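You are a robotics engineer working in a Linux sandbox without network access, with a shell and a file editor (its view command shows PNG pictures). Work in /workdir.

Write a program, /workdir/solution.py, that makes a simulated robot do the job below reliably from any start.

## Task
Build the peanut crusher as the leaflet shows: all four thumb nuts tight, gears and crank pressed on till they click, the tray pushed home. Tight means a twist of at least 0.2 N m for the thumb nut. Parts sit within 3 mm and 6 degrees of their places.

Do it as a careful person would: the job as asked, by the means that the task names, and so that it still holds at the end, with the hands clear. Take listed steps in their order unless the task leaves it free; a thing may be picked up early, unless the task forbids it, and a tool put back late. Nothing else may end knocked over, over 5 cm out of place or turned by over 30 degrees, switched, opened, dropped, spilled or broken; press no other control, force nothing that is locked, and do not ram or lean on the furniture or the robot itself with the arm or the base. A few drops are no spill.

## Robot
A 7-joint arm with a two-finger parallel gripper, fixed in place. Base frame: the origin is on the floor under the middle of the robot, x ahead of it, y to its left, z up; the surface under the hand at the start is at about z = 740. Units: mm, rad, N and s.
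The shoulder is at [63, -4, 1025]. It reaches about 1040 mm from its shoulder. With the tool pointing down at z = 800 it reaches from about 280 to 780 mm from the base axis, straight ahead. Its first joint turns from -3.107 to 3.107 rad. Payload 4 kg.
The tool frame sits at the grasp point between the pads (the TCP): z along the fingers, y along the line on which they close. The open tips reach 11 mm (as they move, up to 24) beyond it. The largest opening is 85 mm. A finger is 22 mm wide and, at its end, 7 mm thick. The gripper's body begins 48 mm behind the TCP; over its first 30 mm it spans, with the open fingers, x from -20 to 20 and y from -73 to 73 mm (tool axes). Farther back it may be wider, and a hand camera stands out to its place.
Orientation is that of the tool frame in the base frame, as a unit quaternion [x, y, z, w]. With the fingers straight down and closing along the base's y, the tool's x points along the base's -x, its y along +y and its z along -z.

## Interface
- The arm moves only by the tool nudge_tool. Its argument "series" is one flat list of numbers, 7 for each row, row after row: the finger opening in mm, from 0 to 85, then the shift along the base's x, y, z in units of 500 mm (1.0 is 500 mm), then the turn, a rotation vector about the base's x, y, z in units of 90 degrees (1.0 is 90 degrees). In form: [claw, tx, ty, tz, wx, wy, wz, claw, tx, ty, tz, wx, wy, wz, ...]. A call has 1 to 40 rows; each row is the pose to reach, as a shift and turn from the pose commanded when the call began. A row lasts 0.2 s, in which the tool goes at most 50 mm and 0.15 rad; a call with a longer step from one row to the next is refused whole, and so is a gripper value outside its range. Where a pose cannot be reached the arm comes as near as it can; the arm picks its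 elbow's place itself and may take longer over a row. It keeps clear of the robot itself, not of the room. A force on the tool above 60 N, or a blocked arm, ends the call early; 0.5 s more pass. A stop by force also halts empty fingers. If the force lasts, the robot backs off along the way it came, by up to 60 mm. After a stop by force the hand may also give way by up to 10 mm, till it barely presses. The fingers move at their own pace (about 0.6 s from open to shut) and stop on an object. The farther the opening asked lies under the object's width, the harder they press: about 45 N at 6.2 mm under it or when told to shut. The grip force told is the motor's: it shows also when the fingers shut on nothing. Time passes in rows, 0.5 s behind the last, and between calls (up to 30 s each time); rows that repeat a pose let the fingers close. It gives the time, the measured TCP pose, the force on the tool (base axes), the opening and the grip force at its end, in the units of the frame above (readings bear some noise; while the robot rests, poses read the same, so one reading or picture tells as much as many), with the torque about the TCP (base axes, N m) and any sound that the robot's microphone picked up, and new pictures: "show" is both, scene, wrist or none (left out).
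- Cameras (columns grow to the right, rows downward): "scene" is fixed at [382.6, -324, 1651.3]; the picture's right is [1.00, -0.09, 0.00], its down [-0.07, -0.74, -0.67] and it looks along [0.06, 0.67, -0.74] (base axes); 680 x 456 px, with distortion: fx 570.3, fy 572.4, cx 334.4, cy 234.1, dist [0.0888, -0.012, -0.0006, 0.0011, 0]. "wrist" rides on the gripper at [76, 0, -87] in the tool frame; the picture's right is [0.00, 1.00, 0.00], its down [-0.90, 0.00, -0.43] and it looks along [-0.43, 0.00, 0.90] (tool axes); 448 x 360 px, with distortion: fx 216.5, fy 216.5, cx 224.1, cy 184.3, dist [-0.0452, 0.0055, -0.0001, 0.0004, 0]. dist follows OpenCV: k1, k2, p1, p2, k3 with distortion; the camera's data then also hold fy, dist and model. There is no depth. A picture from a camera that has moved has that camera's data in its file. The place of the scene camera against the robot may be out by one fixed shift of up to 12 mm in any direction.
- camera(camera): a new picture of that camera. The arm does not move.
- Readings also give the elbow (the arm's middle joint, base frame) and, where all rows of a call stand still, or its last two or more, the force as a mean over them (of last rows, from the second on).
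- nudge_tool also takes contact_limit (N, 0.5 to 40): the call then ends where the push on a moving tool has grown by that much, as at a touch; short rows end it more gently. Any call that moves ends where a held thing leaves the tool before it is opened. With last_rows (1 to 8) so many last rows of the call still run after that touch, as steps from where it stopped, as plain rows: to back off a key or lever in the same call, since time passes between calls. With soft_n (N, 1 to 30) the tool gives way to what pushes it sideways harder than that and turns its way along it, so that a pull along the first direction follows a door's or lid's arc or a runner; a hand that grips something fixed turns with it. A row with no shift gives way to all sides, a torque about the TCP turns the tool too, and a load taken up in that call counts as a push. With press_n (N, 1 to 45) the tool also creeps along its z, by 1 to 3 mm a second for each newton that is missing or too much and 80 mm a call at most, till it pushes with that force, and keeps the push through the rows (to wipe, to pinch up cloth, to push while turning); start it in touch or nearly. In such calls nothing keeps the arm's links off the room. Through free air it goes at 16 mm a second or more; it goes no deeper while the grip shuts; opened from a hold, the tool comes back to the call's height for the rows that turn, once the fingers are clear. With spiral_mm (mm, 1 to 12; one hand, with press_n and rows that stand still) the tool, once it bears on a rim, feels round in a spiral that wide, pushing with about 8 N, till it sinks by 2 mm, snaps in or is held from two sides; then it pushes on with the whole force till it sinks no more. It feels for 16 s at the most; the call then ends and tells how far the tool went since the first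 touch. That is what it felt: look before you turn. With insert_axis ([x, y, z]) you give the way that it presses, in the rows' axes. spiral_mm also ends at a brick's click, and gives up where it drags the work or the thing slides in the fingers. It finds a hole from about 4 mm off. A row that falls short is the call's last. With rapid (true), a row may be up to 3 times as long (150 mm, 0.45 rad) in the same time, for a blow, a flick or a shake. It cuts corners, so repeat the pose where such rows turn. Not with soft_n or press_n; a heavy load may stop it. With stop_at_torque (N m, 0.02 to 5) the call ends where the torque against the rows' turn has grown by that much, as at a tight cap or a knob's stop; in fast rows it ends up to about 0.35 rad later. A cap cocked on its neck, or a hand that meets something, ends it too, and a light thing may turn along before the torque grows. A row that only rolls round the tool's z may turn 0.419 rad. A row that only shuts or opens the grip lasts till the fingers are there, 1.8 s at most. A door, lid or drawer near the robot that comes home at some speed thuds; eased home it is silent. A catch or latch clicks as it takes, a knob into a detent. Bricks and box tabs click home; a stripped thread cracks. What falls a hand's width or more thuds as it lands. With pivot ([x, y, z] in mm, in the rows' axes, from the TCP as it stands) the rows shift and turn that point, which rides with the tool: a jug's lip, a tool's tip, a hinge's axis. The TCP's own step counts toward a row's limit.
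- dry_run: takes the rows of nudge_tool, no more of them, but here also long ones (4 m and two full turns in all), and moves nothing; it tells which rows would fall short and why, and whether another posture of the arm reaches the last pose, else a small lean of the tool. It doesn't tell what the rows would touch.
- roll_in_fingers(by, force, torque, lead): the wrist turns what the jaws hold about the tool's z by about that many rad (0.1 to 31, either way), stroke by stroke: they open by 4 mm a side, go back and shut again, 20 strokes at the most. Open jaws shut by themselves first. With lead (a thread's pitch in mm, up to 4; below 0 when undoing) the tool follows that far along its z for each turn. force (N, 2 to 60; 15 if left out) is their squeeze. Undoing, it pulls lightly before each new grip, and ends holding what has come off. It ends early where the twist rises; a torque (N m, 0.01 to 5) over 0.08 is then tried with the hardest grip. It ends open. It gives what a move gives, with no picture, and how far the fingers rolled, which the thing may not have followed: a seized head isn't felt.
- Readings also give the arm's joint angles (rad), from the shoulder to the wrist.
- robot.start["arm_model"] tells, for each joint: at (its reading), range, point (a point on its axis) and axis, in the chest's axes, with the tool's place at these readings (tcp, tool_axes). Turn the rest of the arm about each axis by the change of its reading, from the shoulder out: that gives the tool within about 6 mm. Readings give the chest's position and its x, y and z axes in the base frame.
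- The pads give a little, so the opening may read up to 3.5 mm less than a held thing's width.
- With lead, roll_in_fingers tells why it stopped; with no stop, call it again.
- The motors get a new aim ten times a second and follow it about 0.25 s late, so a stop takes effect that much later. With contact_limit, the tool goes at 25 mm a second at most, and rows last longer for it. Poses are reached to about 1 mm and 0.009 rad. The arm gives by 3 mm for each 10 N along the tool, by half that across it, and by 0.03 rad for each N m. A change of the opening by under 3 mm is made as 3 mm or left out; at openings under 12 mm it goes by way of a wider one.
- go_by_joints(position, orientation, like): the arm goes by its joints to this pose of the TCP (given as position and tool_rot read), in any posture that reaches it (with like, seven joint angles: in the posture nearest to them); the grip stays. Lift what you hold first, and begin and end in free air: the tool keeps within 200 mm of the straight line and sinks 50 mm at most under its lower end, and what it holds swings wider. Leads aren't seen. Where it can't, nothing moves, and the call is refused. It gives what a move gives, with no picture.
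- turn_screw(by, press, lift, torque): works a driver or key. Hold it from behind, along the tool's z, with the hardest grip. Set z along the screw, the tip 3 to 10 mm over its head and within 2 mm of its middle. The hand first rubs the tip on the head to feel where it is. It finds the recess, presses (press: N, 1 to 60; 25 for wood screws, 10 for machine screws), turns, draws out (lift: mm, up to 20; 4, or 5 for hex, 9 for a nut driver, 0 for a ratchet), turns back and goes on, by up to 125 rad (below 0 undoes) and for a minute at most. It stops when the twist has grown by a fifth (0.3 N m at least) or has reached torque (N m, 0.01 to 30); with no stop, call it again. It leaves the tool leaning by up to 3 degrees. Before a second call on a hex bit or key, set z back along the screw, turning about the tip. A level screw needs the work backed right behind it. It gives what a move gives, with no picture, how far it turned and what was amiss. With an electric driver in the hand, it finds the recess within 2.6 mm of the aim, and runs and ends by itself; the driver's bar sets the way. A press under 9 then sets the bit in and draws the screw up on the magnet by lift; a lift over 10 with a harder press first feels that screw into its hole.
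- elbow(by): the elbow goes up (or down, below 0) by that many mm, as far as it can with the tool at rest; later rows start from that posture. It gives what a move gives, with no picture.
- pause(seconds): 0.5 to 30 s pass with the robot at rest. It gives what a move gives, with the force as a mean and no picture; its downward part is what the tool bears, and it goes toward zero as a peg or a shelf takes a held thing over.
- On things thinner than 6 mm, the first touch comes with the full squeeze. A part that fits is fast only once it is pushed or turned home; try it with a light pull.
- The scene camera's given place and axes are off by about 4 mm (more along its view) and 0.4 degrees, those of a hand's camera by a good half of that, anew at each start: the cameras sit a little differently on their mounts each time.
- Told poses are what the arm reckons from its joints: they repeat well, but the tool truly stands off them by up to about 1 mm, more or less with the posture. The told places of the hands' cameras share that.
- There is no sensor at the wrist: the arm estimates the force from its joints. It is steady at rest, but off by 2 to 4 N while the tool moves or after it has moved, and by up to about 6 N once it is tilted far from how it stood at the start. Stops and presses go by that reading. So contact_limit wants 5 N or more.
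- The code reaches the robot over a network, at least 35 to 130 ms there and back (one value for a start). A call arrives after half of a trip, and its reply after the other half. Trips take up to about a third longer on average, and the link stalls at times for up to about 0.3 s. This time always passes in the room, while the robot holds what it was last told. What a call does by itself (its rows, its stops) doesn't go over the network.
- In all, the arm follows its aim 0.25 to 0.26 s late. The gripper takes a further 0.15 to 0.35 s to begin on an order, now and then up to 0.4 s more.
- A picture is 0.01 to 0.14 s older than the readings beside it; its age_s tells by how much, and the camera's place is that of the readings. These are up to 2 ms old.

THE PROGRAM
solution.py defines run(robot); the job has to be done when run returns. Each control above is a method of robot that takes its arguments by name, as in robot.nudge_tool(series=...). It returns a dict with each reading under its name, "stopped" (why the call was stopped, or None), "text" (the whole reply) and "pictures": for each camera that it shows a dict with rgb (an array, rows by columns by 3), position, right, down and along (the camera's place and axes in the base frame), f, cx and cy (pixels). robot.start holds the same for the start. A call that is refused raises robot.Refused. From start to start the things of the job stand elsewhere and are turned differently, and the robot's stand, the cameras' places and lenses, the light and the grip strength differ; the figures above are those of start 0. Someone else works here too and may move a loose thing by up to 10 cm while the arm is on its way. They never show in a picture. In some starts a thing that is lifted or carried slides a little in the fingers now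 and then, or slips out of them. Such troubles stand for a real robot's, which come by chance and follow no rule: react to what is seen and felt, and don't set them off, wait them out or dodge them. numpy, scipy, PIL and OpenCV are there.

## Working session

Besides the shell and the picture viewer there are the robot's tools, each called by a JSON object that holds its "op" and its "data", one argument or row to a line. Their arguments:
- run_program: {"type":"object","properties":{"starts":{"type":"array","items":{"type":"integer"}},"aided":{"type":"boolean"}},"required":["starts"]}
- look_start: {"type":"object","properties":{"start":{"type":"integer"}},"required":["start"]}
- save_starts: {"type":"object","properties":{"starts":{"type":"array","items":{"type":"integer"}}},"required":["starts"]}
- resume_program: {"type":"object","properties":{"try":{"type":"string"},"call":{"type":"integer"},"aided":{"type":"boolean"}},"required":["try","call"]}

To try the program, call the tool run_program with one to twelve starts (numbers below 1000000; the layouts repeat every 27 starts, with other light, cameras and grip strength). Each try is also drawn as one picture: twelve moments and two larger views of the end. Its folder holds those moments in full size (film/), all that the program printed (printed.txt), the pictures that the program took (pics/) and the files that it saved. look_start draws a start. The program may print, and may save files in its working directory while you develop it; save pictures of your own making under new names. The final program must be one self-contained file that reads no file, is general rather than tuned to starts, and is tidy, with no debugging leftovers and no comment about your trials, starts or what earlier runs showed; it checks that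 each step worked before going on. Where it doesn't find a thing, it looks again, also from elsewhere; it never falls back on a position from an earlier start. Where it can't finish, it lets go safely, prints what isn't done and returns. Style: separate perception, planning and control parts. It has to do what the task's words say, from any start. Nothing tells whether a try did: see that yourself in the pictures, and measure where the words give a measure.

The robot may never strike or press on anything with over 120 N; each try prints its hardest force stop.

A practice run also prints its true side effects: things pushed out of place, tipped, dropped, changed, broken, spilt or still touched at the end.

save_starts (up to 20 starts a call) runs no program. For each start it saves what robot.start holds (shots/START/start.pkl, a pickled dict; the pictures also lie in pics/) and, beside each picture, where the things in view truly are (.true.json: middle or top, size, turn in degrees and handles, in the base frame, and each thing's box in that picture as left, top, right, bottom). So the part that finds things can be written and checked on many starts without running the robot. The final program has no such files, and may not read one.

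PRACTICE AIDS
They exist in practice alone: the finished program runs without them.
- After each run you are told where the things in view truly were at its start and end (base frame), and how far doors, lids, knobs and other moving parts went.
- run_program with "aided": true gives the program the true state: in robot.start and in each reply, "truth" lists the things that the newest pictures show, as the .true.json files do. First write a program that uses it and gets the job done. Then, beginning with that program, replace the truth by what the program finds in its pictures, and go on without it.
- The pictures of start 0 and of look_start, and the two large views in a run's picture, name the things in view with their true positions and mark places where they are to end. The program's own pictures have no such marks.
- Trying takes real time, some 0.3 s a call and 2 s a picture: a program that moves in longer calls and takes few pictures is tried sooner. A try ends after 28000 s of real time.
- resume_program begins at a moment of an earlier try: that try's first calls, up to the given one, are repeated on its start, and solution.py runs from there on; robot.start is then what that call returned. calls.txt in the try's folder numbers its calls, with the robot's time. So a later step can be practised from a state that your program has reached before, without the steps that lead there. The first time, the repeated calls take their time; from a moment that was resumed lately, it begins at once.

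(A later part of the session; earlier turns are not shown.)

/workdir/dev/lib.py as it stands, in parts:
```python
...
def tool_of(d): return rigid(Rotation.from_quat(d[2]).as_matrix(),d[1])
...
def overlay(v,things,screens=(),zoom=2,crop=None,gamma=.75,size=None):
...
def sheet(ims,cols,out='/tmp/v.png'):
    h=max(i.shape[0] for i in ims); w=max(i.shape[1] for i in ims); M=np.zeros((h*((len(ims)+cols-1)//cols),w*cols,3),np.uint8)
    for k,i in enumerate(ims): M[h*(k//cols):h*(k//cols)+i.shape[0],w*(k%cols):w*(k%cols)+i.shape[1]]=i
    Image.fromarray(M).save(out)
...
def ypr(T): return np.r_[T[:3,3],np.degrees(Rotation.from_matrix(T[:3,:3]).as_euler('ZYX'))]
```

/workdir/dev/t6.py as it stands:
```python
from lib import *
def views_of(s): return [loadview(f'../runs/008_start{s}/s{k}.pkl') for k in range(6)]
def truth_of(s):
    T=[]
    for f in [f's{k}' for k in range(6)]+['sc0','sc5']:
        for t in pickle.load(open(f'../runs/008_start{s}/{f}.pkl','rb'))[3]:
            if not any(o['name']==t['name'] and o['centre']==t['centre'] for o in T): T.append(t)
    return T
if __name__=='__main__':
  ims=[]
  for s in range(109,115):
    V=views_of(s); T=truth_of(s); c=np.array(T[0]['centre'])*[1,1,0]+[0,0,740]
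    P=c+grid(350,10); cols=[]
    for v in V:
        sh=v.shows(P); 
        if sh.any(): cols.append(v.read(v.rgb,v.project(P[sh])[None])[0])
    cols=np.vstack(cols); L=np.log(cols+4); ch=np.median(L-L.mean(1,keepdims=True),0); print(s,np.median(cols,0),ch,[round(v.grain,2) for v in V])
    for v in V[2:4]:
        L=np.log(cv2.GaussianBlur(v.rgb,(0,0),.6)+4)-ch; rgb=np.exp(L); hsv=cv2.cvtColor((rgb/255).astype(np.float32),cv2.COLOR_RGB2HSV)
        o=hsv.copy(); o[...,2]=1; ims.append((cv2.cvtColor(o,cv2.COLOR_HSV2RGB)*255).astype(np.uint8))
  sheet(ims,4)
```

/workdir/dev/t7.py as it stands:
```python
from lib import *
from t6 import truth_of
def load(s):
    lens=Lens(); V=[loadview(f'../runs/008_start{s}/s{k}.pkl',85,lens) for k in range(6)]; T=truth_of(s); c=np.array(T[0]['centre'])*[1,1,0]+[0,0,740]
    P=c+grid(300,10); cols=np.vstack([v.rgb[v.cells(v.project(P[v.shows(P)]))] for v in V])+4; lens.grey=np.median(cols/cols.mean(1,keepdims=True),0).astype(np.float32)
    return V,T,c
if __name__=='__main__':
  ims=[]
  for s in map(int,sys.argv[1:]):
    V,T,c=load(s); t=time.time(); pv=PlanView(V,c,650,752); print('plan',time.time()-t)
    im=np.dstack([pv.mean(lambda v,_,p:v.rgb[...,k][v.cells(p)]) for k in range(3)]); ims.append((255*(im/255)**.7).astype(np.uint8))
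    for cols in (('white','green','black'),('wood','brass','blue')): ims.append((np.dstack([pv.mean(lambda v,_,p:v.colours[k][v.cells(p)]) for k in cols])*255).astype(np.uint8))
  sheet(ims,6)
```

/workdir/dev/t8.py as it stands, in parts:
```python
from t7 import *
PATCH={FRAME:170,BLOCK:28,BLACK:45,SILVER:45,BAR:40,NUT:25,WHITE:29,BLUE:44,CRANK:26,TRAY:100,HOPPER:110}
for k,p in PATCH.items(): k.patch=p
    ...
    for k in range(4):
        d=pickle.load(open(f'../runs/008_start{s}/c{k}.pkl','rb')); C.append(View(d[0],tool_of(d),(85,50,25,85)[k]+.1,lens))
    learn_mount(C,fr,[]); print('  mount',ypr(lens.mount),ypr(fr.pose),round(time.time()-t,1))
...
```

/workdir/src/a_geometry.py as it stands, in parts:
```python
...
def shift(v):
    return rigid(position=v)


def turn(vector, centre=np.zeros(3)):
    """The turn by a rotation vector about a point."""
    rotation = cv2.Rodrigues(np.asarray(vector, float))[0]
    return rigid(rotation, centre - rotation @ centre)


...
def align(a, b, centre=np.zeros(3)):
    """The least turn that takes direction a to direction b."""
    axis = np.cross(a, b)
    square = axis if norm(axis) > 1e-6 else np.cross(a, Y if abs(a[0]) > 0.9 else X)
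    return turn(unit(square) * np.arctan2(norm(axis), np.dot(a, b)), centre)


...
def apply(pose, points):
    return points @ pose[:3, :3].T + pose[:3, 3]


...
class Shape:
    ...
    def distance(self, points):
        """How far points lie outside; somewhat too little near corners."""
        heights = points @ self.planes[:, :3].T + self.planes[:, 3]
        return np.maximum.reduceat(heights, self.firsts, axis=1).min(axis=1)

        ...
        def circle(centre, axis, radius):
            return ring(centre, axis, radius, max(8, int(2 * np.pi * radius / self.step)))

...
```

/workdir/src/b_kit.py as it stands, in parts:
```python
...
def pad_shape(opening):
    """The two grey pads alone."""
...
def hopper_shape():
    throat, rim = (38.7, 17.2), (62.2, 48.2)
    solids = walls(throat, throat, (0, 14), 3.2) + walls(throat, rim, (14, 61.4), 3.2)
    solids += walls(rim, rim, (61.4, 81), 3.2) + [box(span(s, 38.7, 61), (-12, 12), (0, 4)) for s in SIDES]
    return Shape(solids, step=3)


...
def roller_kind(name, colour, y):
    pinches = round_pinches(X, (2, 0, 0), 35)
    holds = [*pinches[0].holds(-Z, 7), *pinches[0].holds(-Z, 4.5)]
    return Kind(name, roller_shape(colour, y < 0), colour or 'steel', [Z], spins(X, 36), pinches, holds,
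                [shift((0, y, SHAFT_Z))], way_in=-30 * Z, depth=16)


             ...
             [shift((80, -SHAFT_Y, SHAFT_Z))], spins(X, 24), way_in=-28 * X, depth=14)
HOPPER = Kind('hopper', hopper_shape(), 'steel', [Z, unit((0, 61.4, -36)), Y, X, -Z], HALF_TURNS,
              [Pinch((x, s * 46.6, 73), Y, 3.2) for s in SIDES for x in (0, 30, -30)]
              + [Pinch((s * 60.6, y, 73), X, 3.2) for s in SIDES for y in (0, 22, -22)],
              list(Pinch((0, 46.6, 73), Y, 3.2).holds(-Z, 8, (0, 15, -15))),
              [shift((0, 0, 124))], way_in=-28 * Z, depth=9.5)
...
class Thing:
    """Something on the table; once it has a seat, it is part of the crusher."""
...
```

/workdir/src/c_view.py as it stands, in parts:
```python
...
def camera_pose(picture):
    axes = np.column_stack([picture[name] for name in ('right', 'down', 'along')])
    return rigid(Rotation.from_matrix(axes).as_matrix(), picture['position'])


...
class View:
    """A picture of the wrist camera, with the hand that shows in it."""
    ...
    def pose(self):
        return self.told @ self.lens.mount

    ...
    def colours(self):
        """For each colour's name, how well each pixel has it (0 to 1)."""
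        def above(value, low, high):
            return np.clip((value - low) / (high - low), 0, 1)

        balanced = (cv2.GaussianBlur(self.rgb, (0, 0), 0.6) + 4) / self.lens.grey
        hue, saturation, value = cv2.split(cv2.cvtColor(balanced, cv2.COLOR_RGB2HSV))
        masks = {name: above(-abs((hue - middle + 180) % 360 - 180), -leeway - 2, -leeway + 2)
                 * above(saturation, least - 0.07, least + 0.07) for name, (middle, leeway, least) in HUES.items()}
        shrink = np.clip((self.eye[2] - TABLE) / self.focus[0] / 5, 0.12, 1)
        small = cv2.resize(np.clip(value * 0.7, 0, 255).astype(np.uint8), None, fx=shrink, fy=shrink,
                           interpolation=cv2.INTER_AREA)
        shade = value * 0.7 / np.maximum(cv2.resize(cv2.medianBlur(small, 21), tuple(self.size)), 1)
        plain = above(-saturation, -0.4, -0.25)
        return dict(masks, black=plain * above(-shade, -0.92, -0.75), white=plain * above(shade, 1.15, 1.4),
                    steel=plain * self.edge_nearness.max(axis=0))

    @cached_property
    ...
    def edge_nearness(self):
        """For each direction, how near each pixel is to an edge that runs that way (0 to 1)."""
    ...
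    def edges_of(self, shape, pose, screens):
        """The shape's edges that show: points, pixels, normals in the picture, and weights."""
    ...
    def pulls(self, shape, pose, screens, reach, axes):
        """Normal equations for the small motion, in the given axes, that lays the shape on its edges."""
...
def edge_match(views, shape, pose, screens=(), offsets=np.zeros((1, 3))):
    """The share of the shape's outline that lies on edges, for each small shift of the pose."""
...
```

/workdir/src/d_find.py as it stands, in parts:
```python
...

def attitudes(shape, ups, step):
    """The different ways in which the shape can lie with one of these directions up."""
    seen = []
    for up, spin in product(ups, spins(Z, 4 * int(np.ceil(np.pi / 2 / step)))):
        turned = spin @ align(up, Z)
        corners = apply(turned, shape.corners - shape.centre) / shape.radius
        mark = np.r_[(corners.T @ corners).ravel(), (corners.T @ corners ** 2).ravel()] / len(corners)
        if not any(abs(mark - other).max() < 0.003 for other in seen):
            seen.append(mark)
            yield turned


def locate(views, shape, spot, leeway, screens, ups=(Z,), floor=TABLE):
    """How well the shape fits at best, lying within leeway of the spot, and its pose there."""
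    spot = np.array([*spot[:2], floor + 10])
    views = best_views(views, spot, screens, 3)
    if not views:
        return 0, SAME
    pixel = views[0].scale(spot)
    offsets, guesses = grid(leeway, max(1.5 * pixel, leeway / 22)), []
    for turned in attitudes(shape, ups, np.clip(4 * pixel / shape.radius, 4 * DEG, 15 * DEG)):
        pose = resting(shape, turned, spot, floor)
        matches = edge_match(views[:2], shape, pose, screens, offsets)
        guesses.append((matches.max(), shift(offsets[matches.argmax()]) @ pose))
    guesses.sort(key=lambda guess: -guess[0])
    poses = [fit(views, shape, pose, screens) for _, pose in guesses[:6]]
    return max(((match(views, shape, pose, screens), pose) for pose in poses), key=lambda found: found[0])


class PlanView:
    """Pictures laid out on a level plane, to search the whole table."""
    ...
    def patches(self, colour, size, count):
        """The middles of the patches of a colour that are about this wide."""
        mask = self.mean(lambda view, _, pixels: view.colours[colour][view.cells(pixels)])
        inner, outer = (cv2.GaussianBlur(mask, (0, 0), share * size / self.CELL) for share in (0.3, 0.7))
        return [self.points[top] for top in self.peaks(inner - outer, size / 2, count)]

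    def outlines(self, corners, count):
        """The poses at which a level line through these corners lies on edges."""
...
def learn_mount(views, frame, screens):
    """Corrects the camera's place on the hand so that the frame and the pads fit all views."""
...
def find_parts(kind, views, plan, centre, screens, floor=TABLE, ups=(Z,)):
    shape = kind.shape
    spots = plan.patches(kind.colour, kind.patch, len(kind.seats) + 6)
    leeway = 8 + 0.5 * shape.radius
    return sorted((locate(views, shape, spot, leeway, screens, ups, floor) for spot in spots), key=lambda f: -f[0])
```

```bash
cd /workdir; python - <<'E'
p='/workdir/src/c_view.py'; s=open(p).read()
s=s.replace('''        return dict(masks, black=plain * above(-shade, -0.92, -0.75), white=plain * above(shade, 1.15, 1.4),
                    steel=plain * self.edge_nearness.max(axis=0))
''','''        return dict(masks, black=plain * above(-shade, -0.92, -0.75), white=plain * above(shade, 1.15, 1.4))
''')
open(p,'w').write(s)
p='/workdir/src/d_find.py'; s=open(p).read()
i=s.index('def attitudes'); j=s.index('def locate')
s=s[:i]+'''def attitudes(shape, ups, step):
    """The different ways in which the shape can lie with one of these directions up."""
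    for up in ups:
        period = next(angle for angle in (step, np.pi, 2 * np.pi)
                      if shape.distance(apply(turn(up * angle, shape.centre), shape.corners)).max() < 0.5)
        yield from (turn(Z * yaw) @ align(up, Z) for yaw in np.arange(0, period - 0.01, step))


'''+s[j:]
i=s.index("    spots = plan.patches"); j=s.index("    return sorted((locate")
s=s[:i]+'''    if kind is HOPPER:
        rim = np.array([(s * 61, t * 47, 0) for s, t in ((1, 1), (1, -1), (-1, -1), (-1, 1), (1, 1))])
        spots = [pose[:3, 3] for pose in PlanView(views, centre, 650, TABLE + 81, screens).outlines(rim, 4)]
    else:
        spots = plan.patches(kind.colour, kind.patch, len(kind.seats) + 5)
    leeway = 8 + 0.6 * shape.radius
'''+s[j:]
open(p,'w').write(s)
p='/workdir/src/b_kit.py'; s=open(p).read()
s=s.replace("colour or 'steel'","colour or 'wood'").replace("hopper_shape(), 'steel',","hopper_shape(), '',")
open(p,'w').write(s)
E
cd dev; sed -i 's/SILVER:45/SILVER:70/' t8.py;  python t8.py 109 110 111 > /tmp/a.txt & python t8.py 112 113 114; wait; cat /tmp/a.txt
```

```text
112 frame [0.67, 0.05] [443.78  38.01 739.72  37.21  -0.04  -0.04] [445.0, 39.0, 805.0] 38.0 2.7
  mount [ 1.38  0.09 -0.15  0.07 -0.13  0.33] [444.54  38.98 737.85  38.03  -0.07  -0.01] 3.0
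  leaf [(0.56, [703.0, -26.0, -92.0]), (0.38, [701.0, -70.0, -92.0]), (0.31, [707.0, 80.0, -92.0]), (0.07, [811.0, 11.0, -95.0]), (0.07, [815.0, -35.0, -90.0])] 4.5
   catch tray 0.68(2.9) 5.5
   short black roller 0.61(9.3) [0.19] [0.16] [0.10] [0.07] [0.05] 8.3
   clamp bar 0.80(1.6) 0.77(2.1) [0.03] 9.8
   large blue gear 0.79(1.5) 9.9
   hopper 0.77(2.3) [0.34] [0.34] [0.29] 14.4
   long silver roller 0.33(419.2) [0.24] 17.0
   crank 0.67(2.5) [0.52] [0.42] [0.14] 20.0
   small white gear 0.69(2.2) [0.32] [0.27] [0.25] [0.24] [0.21] 20.1
   bearing block 0.70(2.4) 0.67(1.8) 0.64(1.6) 0.61(1.4) 21.2
   thumb nut 0.79(2.3) 0.77(1.8) 0.76(1.8) 0.75(2.1) [0.28] [0.23] [0.21] 21.5
113 frame [0.59, 0.13] [563.31 265.57 739.75  39.02  -0.01   0.01] [565.0, 267.0, 805.0] 38.0 2.1
  mount [ 4.39  0.55 -1.94  2.14 -1.27  0.32] [564.35 266.62 739.67  36.17  -0.23  -0.04] 2.5
  leaf [(0.45, [789.0, 260.0, -39.0]), (0.31, [818.0, 237.0, -39.0]), (0.22, [837.0, 222.0, -39.0]), (0.2, [730.0, 309.0, -39.0]), (0.2, [861.0, 202.0, -39.0])] 3.9
   catch tray 0.52(7.2) 4.7
   short black roller 0.42(11.0) [0.20] [0.04] [0.02] 7.3
   clamp bar 0.61(2.3) 0.48(5.3) 8.5
   large blue gear 0.44(999.0) 8.5
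   hopper 0.55(6.0) 12.7
   long silver roller 0.26(461.4) 14.4
   crank 0.49(999.0) [0.41] [0.40] [0.37] [0.37] [0.34] 16.8
   small white gear 0.44(940.7) [0.32] [0.28] [0.28] [0.24] [0.18] 16.9
   bearing block 0.44(9.2) 0.36(10.3) 0.36(9.9) 0.34(8.7) 18.1
   thumb nut 0.53(2.2) 0.51(5.5) 0.47(8.8) 0.39(9.2) [0.24] [0.22] [0.20] 18.3
114 frame [0.69] [ 641.7    85.11  739.99 -143.43    0.04    0.02] [643.0, 85.0, 805.0] -143.0 1.8
  mount [ 1.67  1.24  0.21 -0.17  0.01  0.44] [ 643.44   85.8   737.98 -142.6     0.     -0.03] 2.1
  leaf [(0.63, [743.0, 350.0, -38.0]), (0.34, [709.0, 377.0, -38.0]), (0.32, [784.0, 320.0, -38.0]), (0.25, [848.0, -418.0, -45.0]), (0.24, [821.0, 291.0, -37.0])] 3.5
   catch tray 0.65(5.4) 4.2
   short black roller 0.59(10.3) [0.23] [0.06] 6.6
   clamp bar 0.81(3.3) 0.80(3.5) 7.7
   large blue gear 0.80(999.0) 7.7
   hopper 0.70(5.4) [0.39] 11.5
   long silver roller 0.23(584.3) 13.9
   crank 0.47(999.0) [0.42] [0.32] [0.21] [0.13] 16.9
   small white gear 0.76(3.7) [0.48] [0.35] [0.27] [0.13] [0.08] 17.0
   bearing block 0.69(1.4) 0.69(1.8) 0.67(3.2) 0.67(2.3) [0.37] 18.4
   thumb nut 0.81(2.1) 0.78(2.8) 0.77(3.1) 0.76(3.7) [0.23] [0.22] [0.19] 18.7
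109 frame [0.58] [ 608.3   361.76  739.96 -144.41    0.03   -0.02] [610.0, 362.0, 805.0] -145.0 1.7
  mount [ 0.64 -1.95 -0.5  -0.03  0.37 -0.66] [ 609.71  361.34  739.52 -144.64    0.16    0.07] 2.0
  leaf [(0.59, [706.0, 557.0, -46.0]), (0.09, [648.0, -85.0, -45.0]), (0.03, [706.0, 825.0, -55.0]), (0.03, [812.0, 685.0, -45.0]), (0.03, [829.0, 667.0, -45.0])] 3.6
   catch tray 0.64(4.2) 4.5
   short black roller 0.53(6.7) [0.32] [0.11] [0.07] [0.06] [0.06] 6.7
   clamp bar 0.84(1.9) 0.74(4.0) 7.7
   large blue gear 0.81(3.2) 7.8
   hopper 0.66(6.0) 11.2
   long silver roller 0.48(13.9) [0.24] [0.23] 13.8
   crank 0.68(999.0) [0.46] [0.35] 16.6
   small white gear 0.74(2.7) [0.32] [0.31] [0.31] [0.28] [0.20] 16.8
   bearing block 0.64(2.2) 0.62(3.8) 0.62(2.5) 0.61(2.0) 18.0
   thumb nut 0.77(2.1) 0.76(3.7) 0.69(3.9) 0.69(4.2) [0.37] [0.33] [0.24] 18.2
110 frame [0.65] [698.22 166.38 740.52 148.64  -0.02   0.06] [699.0, 167.0, 805.0] 148.0 1.9
  mount [-0.3  -0.66  1.14 -0.06  0.28  0.14] [698.54 167.13 740.8  148.47   0.01   0.04] 2.2
  leaf [(0.6, [804.0, 354.0, -45.0]), (0.17, [834.0, -336.0, -45.0]), (0.11, [784.0, 647.0, -127.0]), (0.08, [878.0, 553.0, -137.0]), (0.06, [902.0, 576.0, -136.0])] 3.7
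   catch tray 0.66(2.6) 4.4
   short black roller 0.58(8.7) [0.18] [0.07] [0.03] 7.5
   clamp bar 0.77(1.4) 0.73(4.5) 8.6
   large blue gear 0.83(999.0) 8.6
   hopper 0.70(4.9) 12.5
   long silver roller 0.32(494.3) [0.28] 14.9
   crank 0.51(999.0) [0.36] [0.36] [0.31] 17.4
   small white gear 0.71(1.3) [0.53] [0.35] [0.34] [0.19] [0.11] 17.6
   bearing block 0.66(1.6) 0.64(0.9) 0.62(1.3) 0.60(1.7) 18.7
   thumb nut 0.81(2.7) 0.80(3.3) 0.79(2.8) 0.69(1.4) [0.37] [0.29] [0.23] 19.0
111 frame [0.65] [ 707.46  -54.01  739.55 -107.55    0.06   -0.  ] [705.0, -56.0, 805.0] -107.0 1.7
  mount [-4.9   2.01 -0.75 -2.28  1.1   0.66] [ 706.17  -54.69  737.83 -104.76   -0.09   -0.08] 2.0
  leaf [(0.56, [844.0, -43.0, -84.0]), (0.3, [859.0, -37.0, -84.0]), (0.27, [1002.0, 215.0, -165.0]), (0.23, [967.0, 205.0, -165.0]), (0.22, [982.0, 210.0, -165.0])] 3.4
   catch tray 0.60(9.9) 4.2
   short black roller 0.38(12.8) [0.22] [0.12] 7.1
   clamp bar 0.74(12.5) 0.55(15.6) 8.0
   large blue gear 0.76(15.1) 8.0
   hopper 0.58(9.4) 11.9
   long silver roller 0.36(21.8) [0.32] [0.21] 14.7
   crank 0.43(180.2) [0.43] [0.40] [0.36] 17.4
   small white gear 0.32(565.0) [0.30] [0.30] [0.23] [0.13] [0.11] 17.5
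   bearing block 0.50(7.1) 0.49(7.7) 0.32(2.4) 0.32(9.6) 18.7
   thumb nut 0.65(8.5) 0.60(11.4) 0.42(11.6) 0.41(13.6) [0.32] [0.32] [0.27] 19.0
```

```bash
cd /workdir/dev; cat > t9.py <<'E'
from t7 import *
ims=[]
orig=View.pad_pulls
for s in map(int,sys.argv[1:]):
    V,T,c=load(s); lens=V[0].lens; C=[]
    for k in range(4):
        d=pickle.load(open(f'../runs/008_start{s}/c{k}.pkl','rb')); C.append(View(d[0],tool_of(d),(85,50,25,85)[k]+.1,lens))
    p0=shift(c)@turn(Z*T[0]['yaw']*DEG); print(s,ypr(p0))
    for mode in ('frame','frame+survey','then pads'):
        if mode!='then pads': lens.mount=SAME; fr=Thing(FRAME.shape,p0); View.pad_pulls=lambda s,r:(np.zeros((6,6)),np.zeros(6))
        else: View.pad_pulls=lambda s,r:orig(s,1.5)
        learn_mount(C+(V if mode!='frame' else []),fr,[]); print('  %14s'%mode,ypr(lens.mount),ypr(fr.pose),'match %.3f'%edge_match(C,fr.shape,fr.pose)[0])
        if mode=='frame+survey':
          for v in (C[0],C[2]):
            P=v.edges_of(pad_shape(v.opening),v.hand.pose,None)[1]; z=3; o=np.array([90 if v is C[0] else 130,195])
            im=cv2.warpAffine((255*(v.rgb/255)**.6).astype(np.uint8),np.array([[z,0,-z*o[0]],[0,z,-z*o[1]]],float),(820 if v is C[0] else 560,330),flags=cv2.INTER_CUBIC)
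            for q in P: cv2.circle(im,tuple(int(x) for x in (q-o)*z*16),12,(255,0,255),-1,cv2.LINE_AA,4)
            ims.append(im)
sheet(ims,2)
E
python t9.py 109 110 111 112 113 114
```

```text
109 [ 610.  362.  740. -145.    0.    0.]
           frame [ 2.49  0.26 -0.91 -0.09 -0.01 -0.21] [ 610.22  361.66  739.98 -144.79   -0.      0.06] match 0.724
    frame+survey [ 3.26 -0.43 -0.47  0.12 -0.25 -0.38] [ 610.3   361.76  739.9  -145.05    0.03    0.05] match 0.722
       then pads [ 3.23  0.35  0.31  0.14 -0.23 -0.2 ] [ 610.26  361.81  739.84 -145.06   -0.02    0.06] match 0.704
110 [699. 167. 740. 148.   0.   0.]
           frame [ 0.23 -2.47  1.59  0.03  0.13 -0.23] [698.49 167.13 740.04 148.36  -0.02   0.04] match 0.747
    frame+survey [ 0.43 -2.5   1.54  0.16  0.07 -0.27] [698.48 167.14 740.4  148.22  -0.05   0.08] match 0.748
       then pads [ 0.42 -1.58  2.17  0.16  0.08 -0.07] [698.39 167.26 740.44 148.21  -0.11   0.11] match 0.728
111 [ 705.  -56.  740. -107.    0.    0.]
           frame [-1.74  0.4  -7.34  0.01 -0.15 -0.09] [ 705.27  -55.59  739.93 -107.21    0.04    0.05] match 0.793
    frame+survey [-1.32 -0.26 -7.13  0.13 -0.25 -0.26] [ 705.28  -55.52  740.13 -107.28    0.06    0.04] match 0.793
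       then pads [-1.4   0.03 -5.33  0.22 -0.27 -0.1 ] [ 705.36  -55.39  738.9  -107.38    0.12    0.07] match 0.769
112 [445.  39. 740.  38.   0.   0.]
           frame [ 1.1  -0.25 -2.61 -0.1  -0.04 -0.  ] [444.44  39.09 739.99  38.27   0.01   0.06] match 0.789
    frame+survey [ 0.31 -0.47 -1.95 -0.13  0.18  0.01] [444.56  38.94 739.57  38.35   0.01  -0.04] match 0.788
       then pads [ 0.53 -0.21 -0.47 -0.18  0.12  0.14] [444.66  38.99 738.78  38.32  -0.05  -0.04] match 0.775
113 [565. 267. 740.  38.   0.   0.]
           frame [ 0.3  -0.75 -5.66  0.1   0.24 -0.01] [565.28 267.35 739.96  38.16   0.03   0.03] match 0.743
    frame+survey [ 0.3  -1.43 -4.79  0.21  0.19 -0.17] [565.53 267.53 740.06  38.06  -0.1    0.01] match 0.724
       then pads [ 0.7  -1.96 -5.48  0.23  0.12 -0.27] [565.48 267.49 740.17  37.98  -0.05  -0.03] match 0.741
114 [ 643.   85.  740. -143.    0.    0.]
           frame [ 1.9   1.03 -2.05 -0.14 -0.05  0.16] [ 643.44   85.75  739.98 -142.61   -0.03    0.01] match 0.770
    frame+survey [ 2.41  0.85 -2.21  0.12 -0.21  0.09] [ 643.48   85.8   740.29 -142.92   -0.01    0.  ] match 0.769
       then pads [ 2.05  1.93 -1.73 -0.01 -0.1   0.31] [ 643.42   85.99  740.57 -142.84   -0.02   -0.07] match 0.753
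```

View /tmp/v.png

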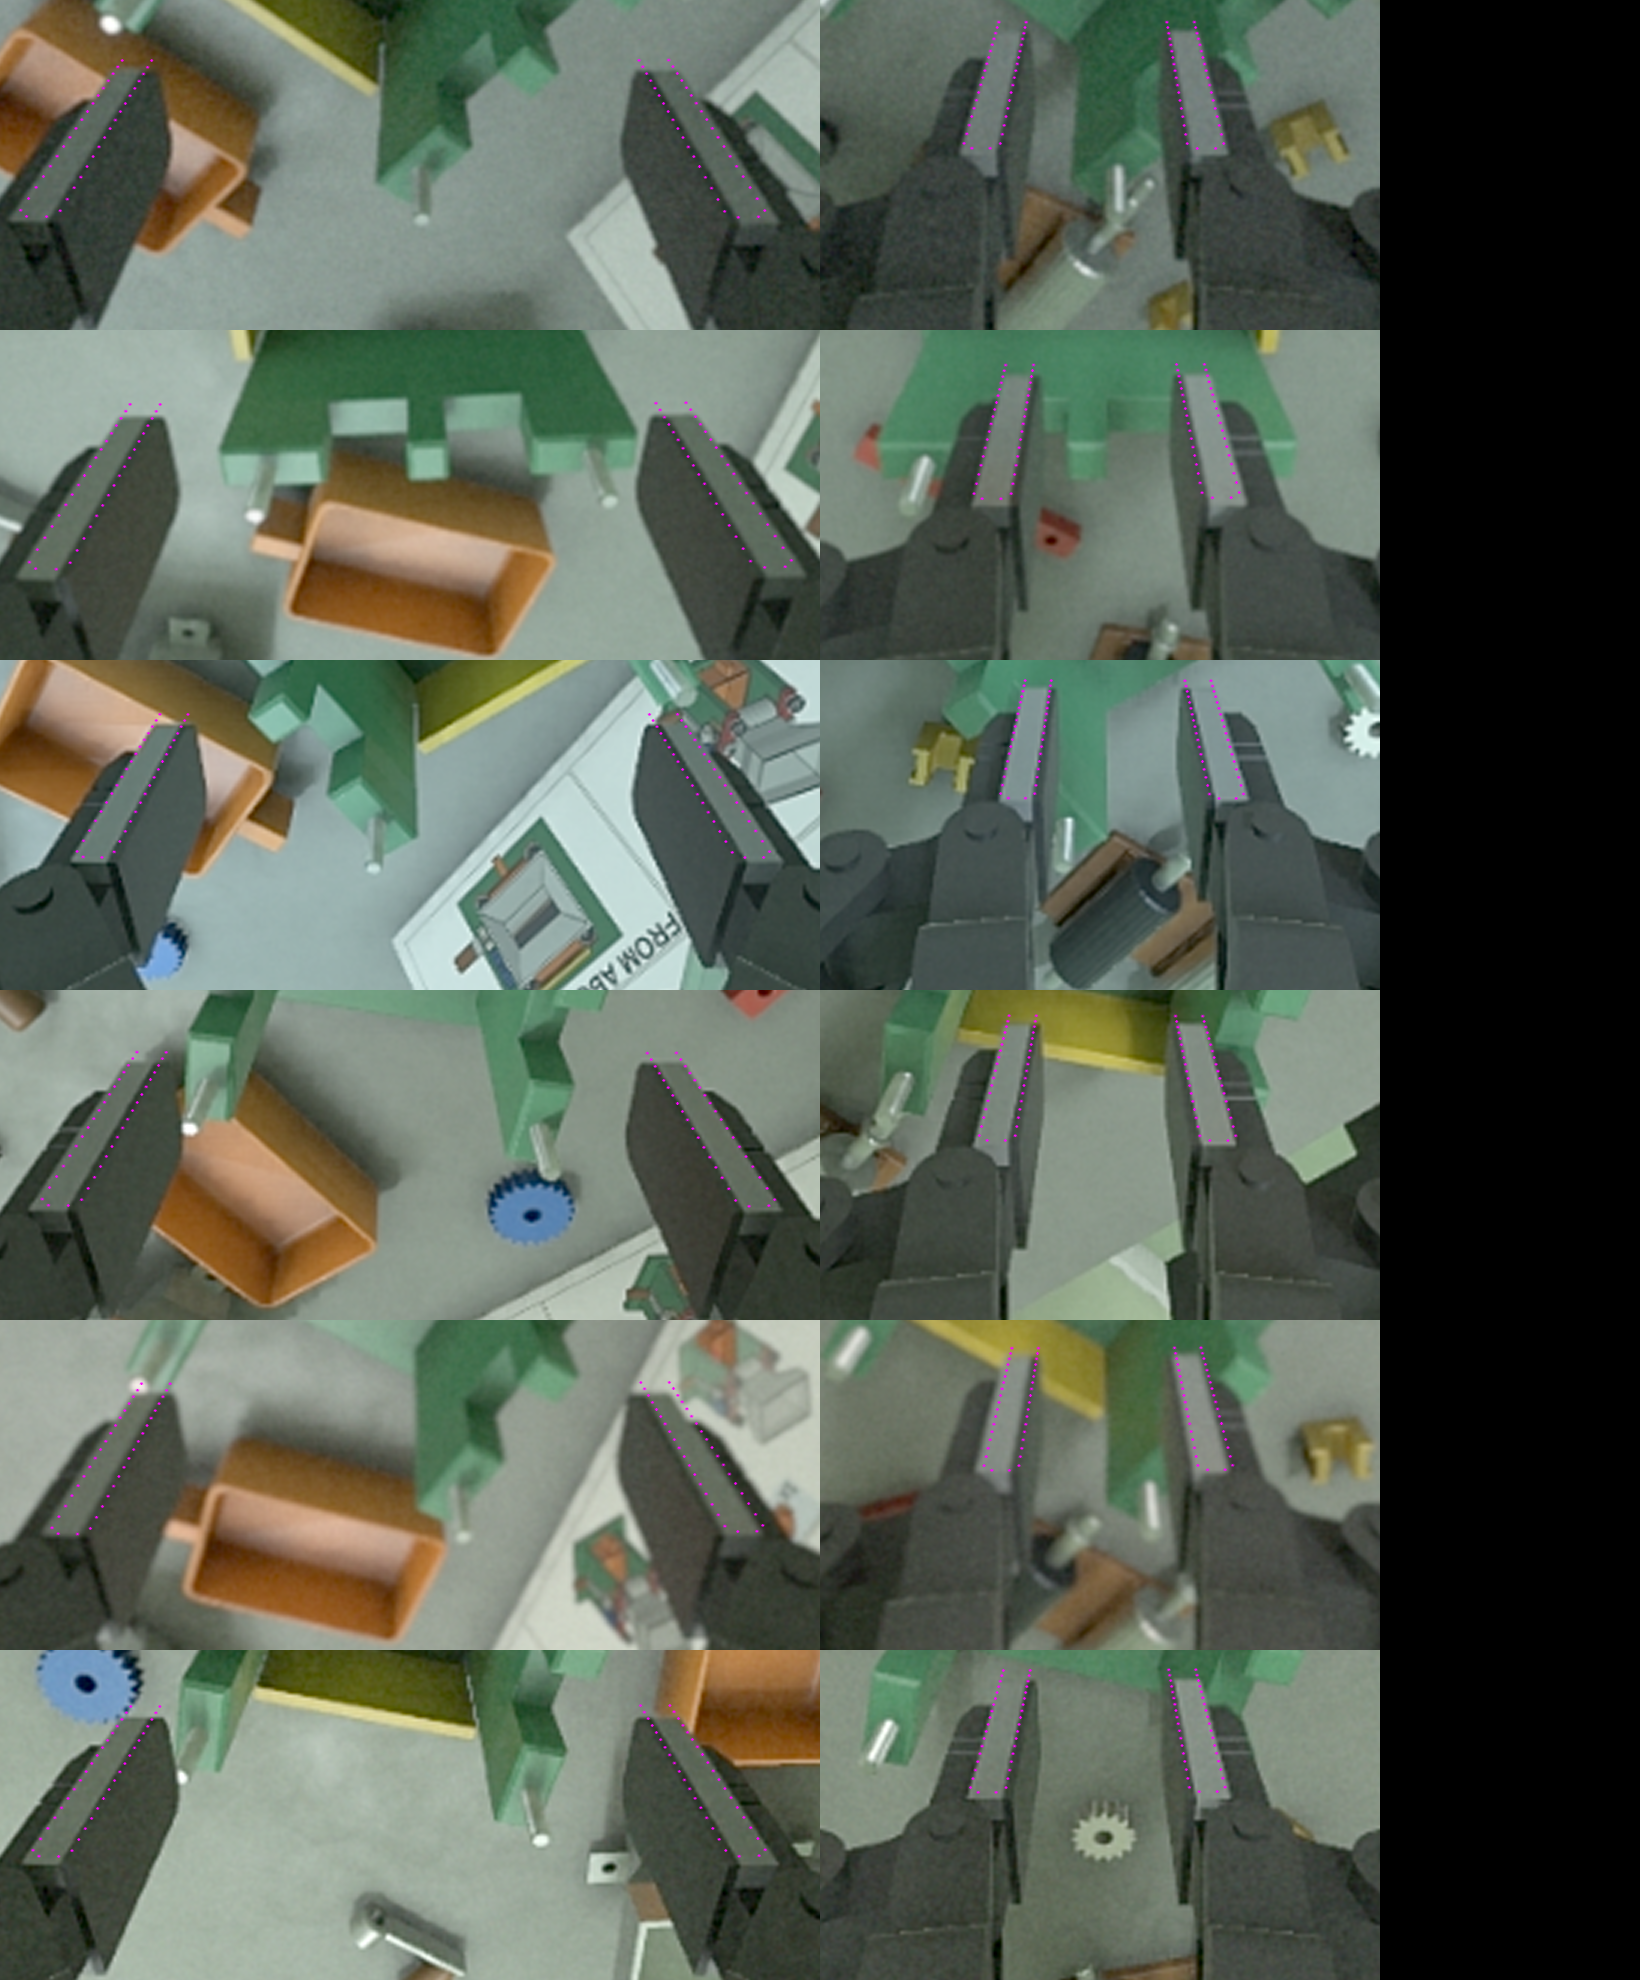

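```bash
cd /workdir/dev; cat > t9.py <<'E'
from t7 import *
orig=View.pad_pulls
View.pad_pulls=lambda s,r:(np.zeros((6,6)),np.zeros(6))
for mode in ('frame','frame+survey'):
  print(mode)
  for s in range(109,115):
    V,T,c=load(s); lens=V[0].lens; C=[]
    for k in range(4):
        d=pickle.load(open(f'../runs/008_start{s}/c{k}.pkl','rb')); C.append(View(d[0],tool_of(d),(85,50,25,85)[k]+.1,lens))
    fr=Thing(FRAME.shape,shift(c)@turn(Z*T[0]['yaw']*DEG))
    learn_mount(C+(V if mode!='frame' else []),fr,[]); off=np.zeros(3)
    for reach in (3,2,2,2,1.5,1.5):
        A=np.eye(3)*1e-3; b=np.zeros(3)
        for v in C:
            a,bb=v.pulls(pad_shape(v.opening),v.hand.pose@shift(off),None,reach,v.hand.pose); A+=a[:3,:3]; b+=bb[:3]
        off+=np.linalg.solve(A,b)
    single=[ypr(inv(fr.pose)@fit([v],fr.shape,fr.pose,spread=(9,9,1,.002,.002,1)))[:4] for v in C]
    print(s,'pad offset',off,'single-view frame',*single)
E
python t9.py
```

```text
frame
109 pad offset [ 0.62 -0.07 -0.63] single-view frame [ 0.16 -0.08  0.1  -0.04] [ 0.11  0.09 -0.07 -0.  ] [ 0.03  0.09 -0.18  0.04] [-0.24 -0.05 -0.13  0.05]
110 pad offset [ 0.85  0.09 -2.14] single-view frame [-0.07 -0.01  0.09  0.03] [ 0.06 -0.15  0.06 -0.1 ] [ 0.05  0.06 -0.08 -0.03] [-0.07  0.06  0.02  0.11]
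111 pad offset [ 0.76  0.17 -2.15] single-view frame [ 0.01 -0.12  0.19 -0.04] [ 0.06  0.06 -0.18 -0.03] [ 0.08  0.03 -0.3  -0.04] [-0.12  0.11 -0.24 -0.05]
112 pad offset [ 0.93  0.02 -2.48] single-view frame [-0.1   0.07  0.42  0.05] [ 0.06 -0.04 -0.16  0.01] [-0.03  0.08 -0.04 -0.08] [-0.02 -0.07  0.05  0.08]
113 pad offset [ 0.15 -0.67  0.4 ] single-view frame [ 0.11 -0.2  -0.08 -0.02] [-0.47  0.05 -0.65 -0.01] [ 0.13  0.23 -0.1   0.04] [ 0.02  0.08 -0.23  0.04]
114 pad offset [ 0.83  0.09 -2.32] single-view frame [-0.05 -0.12  0.26 -0.05] [ 0.14  0.1  -0.23  0.01] [-0.11 -0.04  0.26 -0.01] [ 0.02  0.11 -0.17  0.03]
frame+survey
109 pad offset [ 0.85  0.09 -1.96] single-view frame [ 0.21  0.15 -0.16 -0.05] [-0.04  0.06 -0.05 -0.  ] [ 0.08 -0.07 -0.45  0.06] [-0.2  -0.1  -0.36  0.01]
110 pad offset [ 0.84  0.07 -1.14] single-view frame [-0.15  0.   -0.16  0.03] [ 0.05 -0.06 -0.16 -0.11] [ 0.13  0.1  -0.35 -0.03] [-0.05  0.02 -0.2   0.1 ]
111 pad offset [ 0.97  0.29 -1.87] single-view frame [ 0.06 -0.05 -0.   -0.1 ] [ 0.29 -0.05 -0.6  -0.11] [ 0.05 -0.07 -0.6  -0.06] [-0.28  0.16 -0.62 -0.13]
112 pad offset [ 0.9  -0.29 -1.8 ] single-view frame [-0.    0.1   0.15  0.06] [ 0.04 -0.01 -0.47  0.06] [-0.16  0.22 -0.31 -0.05] [-0.06  0.09 -0.09  0.13]
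113 pad offset [ 0.19 -0.86 -0.71] single-view frame [ 0.02 -0.49 -0.77 -0.05] [-0.68 -0.05 -0.88 -0.09] [-0.03  0.55 -0.77  0.07] [ 0.12  0.2  -0.9  -0.05]
114 pad offset [ 0.94  0.12 -2.49] single-view frame [ 0.   -0.04  0.14 -0.04] [ 0.23  0.11 -0.33  0.04] [-0.07 -0.11  0.11  0.01] [-0.01  0.12 -0.3   0.03]
```

```bash
cd /workdir/dev; cat > t9.py <<'E'
from t7 import *
View.pad_pulls=lambda s,r:(np.zeros((6,6)),np.zeros(6))
s=113
V,T,c=load(s); lens=V[0].lens; C=[]
for k in range(4):
    d=pickle.load(open(f'../runs/008_start{s}/c{k}.pkl','rb')); C.append(View(d[0],tool_of(d),(85,50,25,85)[k]+.1,lens)); print(d[0]['age_s'] if 'age_s' in d[0] else d[0].keys(),ypr(inv(tool_of(d))@camera_pose(d[0])))
fr=Thing(FRAME.shape,shift(c)@turn(Z*T[0]['yaw']*DEG))
for i in range(3):
    learn_mount(C,fr,[]); print(ypr(lens.mount),[ypr(inv(fr.pose)@fit([v],fr.shape,fr.pose,spread=(9,9,1,.002,.002,1)))[:4] for v in C])
sheet([overlay(v,[fr],size=800) for v in C[:2]],2)
E
python t9.py; grep -n "go" ../runs/008_start113/log.txt | tail -9 | cut -c1-200
```

```text
0.042 [ 75.65  -1.36 -87.02  89.89   0.03 -25.51]
0.035 [ 75.69  -1.15 -87.32  90.01   0.03 -25.46]
0.045 [ 75.59  -1.48 -87.12  89.86  -0.06 -25.41]
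0.031 [ 75.74  -1.27 -86.92  89.95  -0.05 -25.46]
[ 0.3  -0.75 -5.66  0.1   0.24 -0.01] [array([ 0.11, -0.2 , -0.08, -0.02]), array([-0.47,  0.05, -0.65, -0.01]), array([ 0.13,  0.23, -0.1 ,  0.04]), array([ 0.02,  0.08, -0.23,  0.04])]
[ 0.88 -1.71 -6.11  0.01  0.13 -0.22] [array([ 0.03,  0.02,  0.14, -0.04]), array([-0.31, -0.05, -0.46, -0.06]), array([ 0.11, -0.06,  0.12,  0.03]), array([-0.05, -0.02, -0.14,  0.11])]
[ 0.87 -1.74 -6.12  0.01  0.14 -0.22] [array([ 0.03,  0.02,  0.16, -0.05]), array([-0.29, -0.05, -0.47, -0.07]), array([ 0.12, -0.06,  0.13,  0.03]), array([-0.03, -0.01, -0.16,  0.1 ])]
8:go [565. 267. 950.] err [-0.1 -0.9  0.2] rot [-0.002  0.    -0.003] None F [1.4, 0.8, -3.2] w 85.1 0.0 t 18.9 q [ 0.634  0.702  0.297  1.168 -0.195  1.3    2.435]
9:go [565. 267. 920.] err [-0.1  0.7 -0.6] rot [-0.002  0.    -0.001] None F [1.9, 0.6, -0.8] w 85.1 0.1 t 20.5 q [ 0.632  0.728  0.283  1.22  -0.197  1.222  2.435]
10:go [565. 267. 920.] err [ 0.   0.5 -0.5] rot [-0.002  0.    -0.003] None F [2.0, 0.6, -0.8] w 85.1 0.1 t 21.9 q [ 0.632  0.728  0.283  1.22  -0.197  1.222  2.435]
11:go [565. 267. 920.] err [-0.3  0.7  0. ] rot [ 0.003  0.002 -0.005] None F [1.3, 0.2, -0.4] w 49.9 0.1 t 25.0 q [ 0.81   0.777  0.656  1.23  -0.468  1.283  1.117]
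12:go [565. 267. 920.] err [-0.4  0.8  0.1] rot [0.003 0.002 0.001] None F [1.2, -0.1, -0.4] w 50.4 0.0 t 26.4 q [ 0.81   0.777  0.654  1.23  -0.466  1.283  1.121]
13:go [565. 267. 920.] err [-0.3  0.  -0.6] rot [ 0.002 -0.    -0.002] None F [1.7, 0.1, -2.1] w 25.3 0.2 t 29.8 q [ 0.948  0.871  0.995  1.243 -0.714  1.382 -0.319]
14:go [565. 267. 920.] err [0.  0.2 0.2] rot [ 0.002 -0.    -0.002] None F [1.8, -0.1, -1.8] w 25.3 0.0 t 31.2 q [ 0.948  0.869  0.995  1.241 -0.712  1.382 -0.321]
15:go [565. 267. 920.] err [-0.3  0.5 -0.1] rot [-0.    -0.003 -0.004] None F [0.6, 0.6, -1.1] w 84.7 0.0 t 34.3 q [ 1.031  0.995  1.292  1.246 -0.937  1.522 -1.7  ]
16:go [565. 267. 920.] err [-0.1  0.1  0. ] rot [-0.    -0.003  0.   ] None F [0.5, 0.8, -1.1] w 84.7 0.1 t 35.7 q [ 1.03   0.995  1.29   1.246 -0.937  1.522 -1.696]
```

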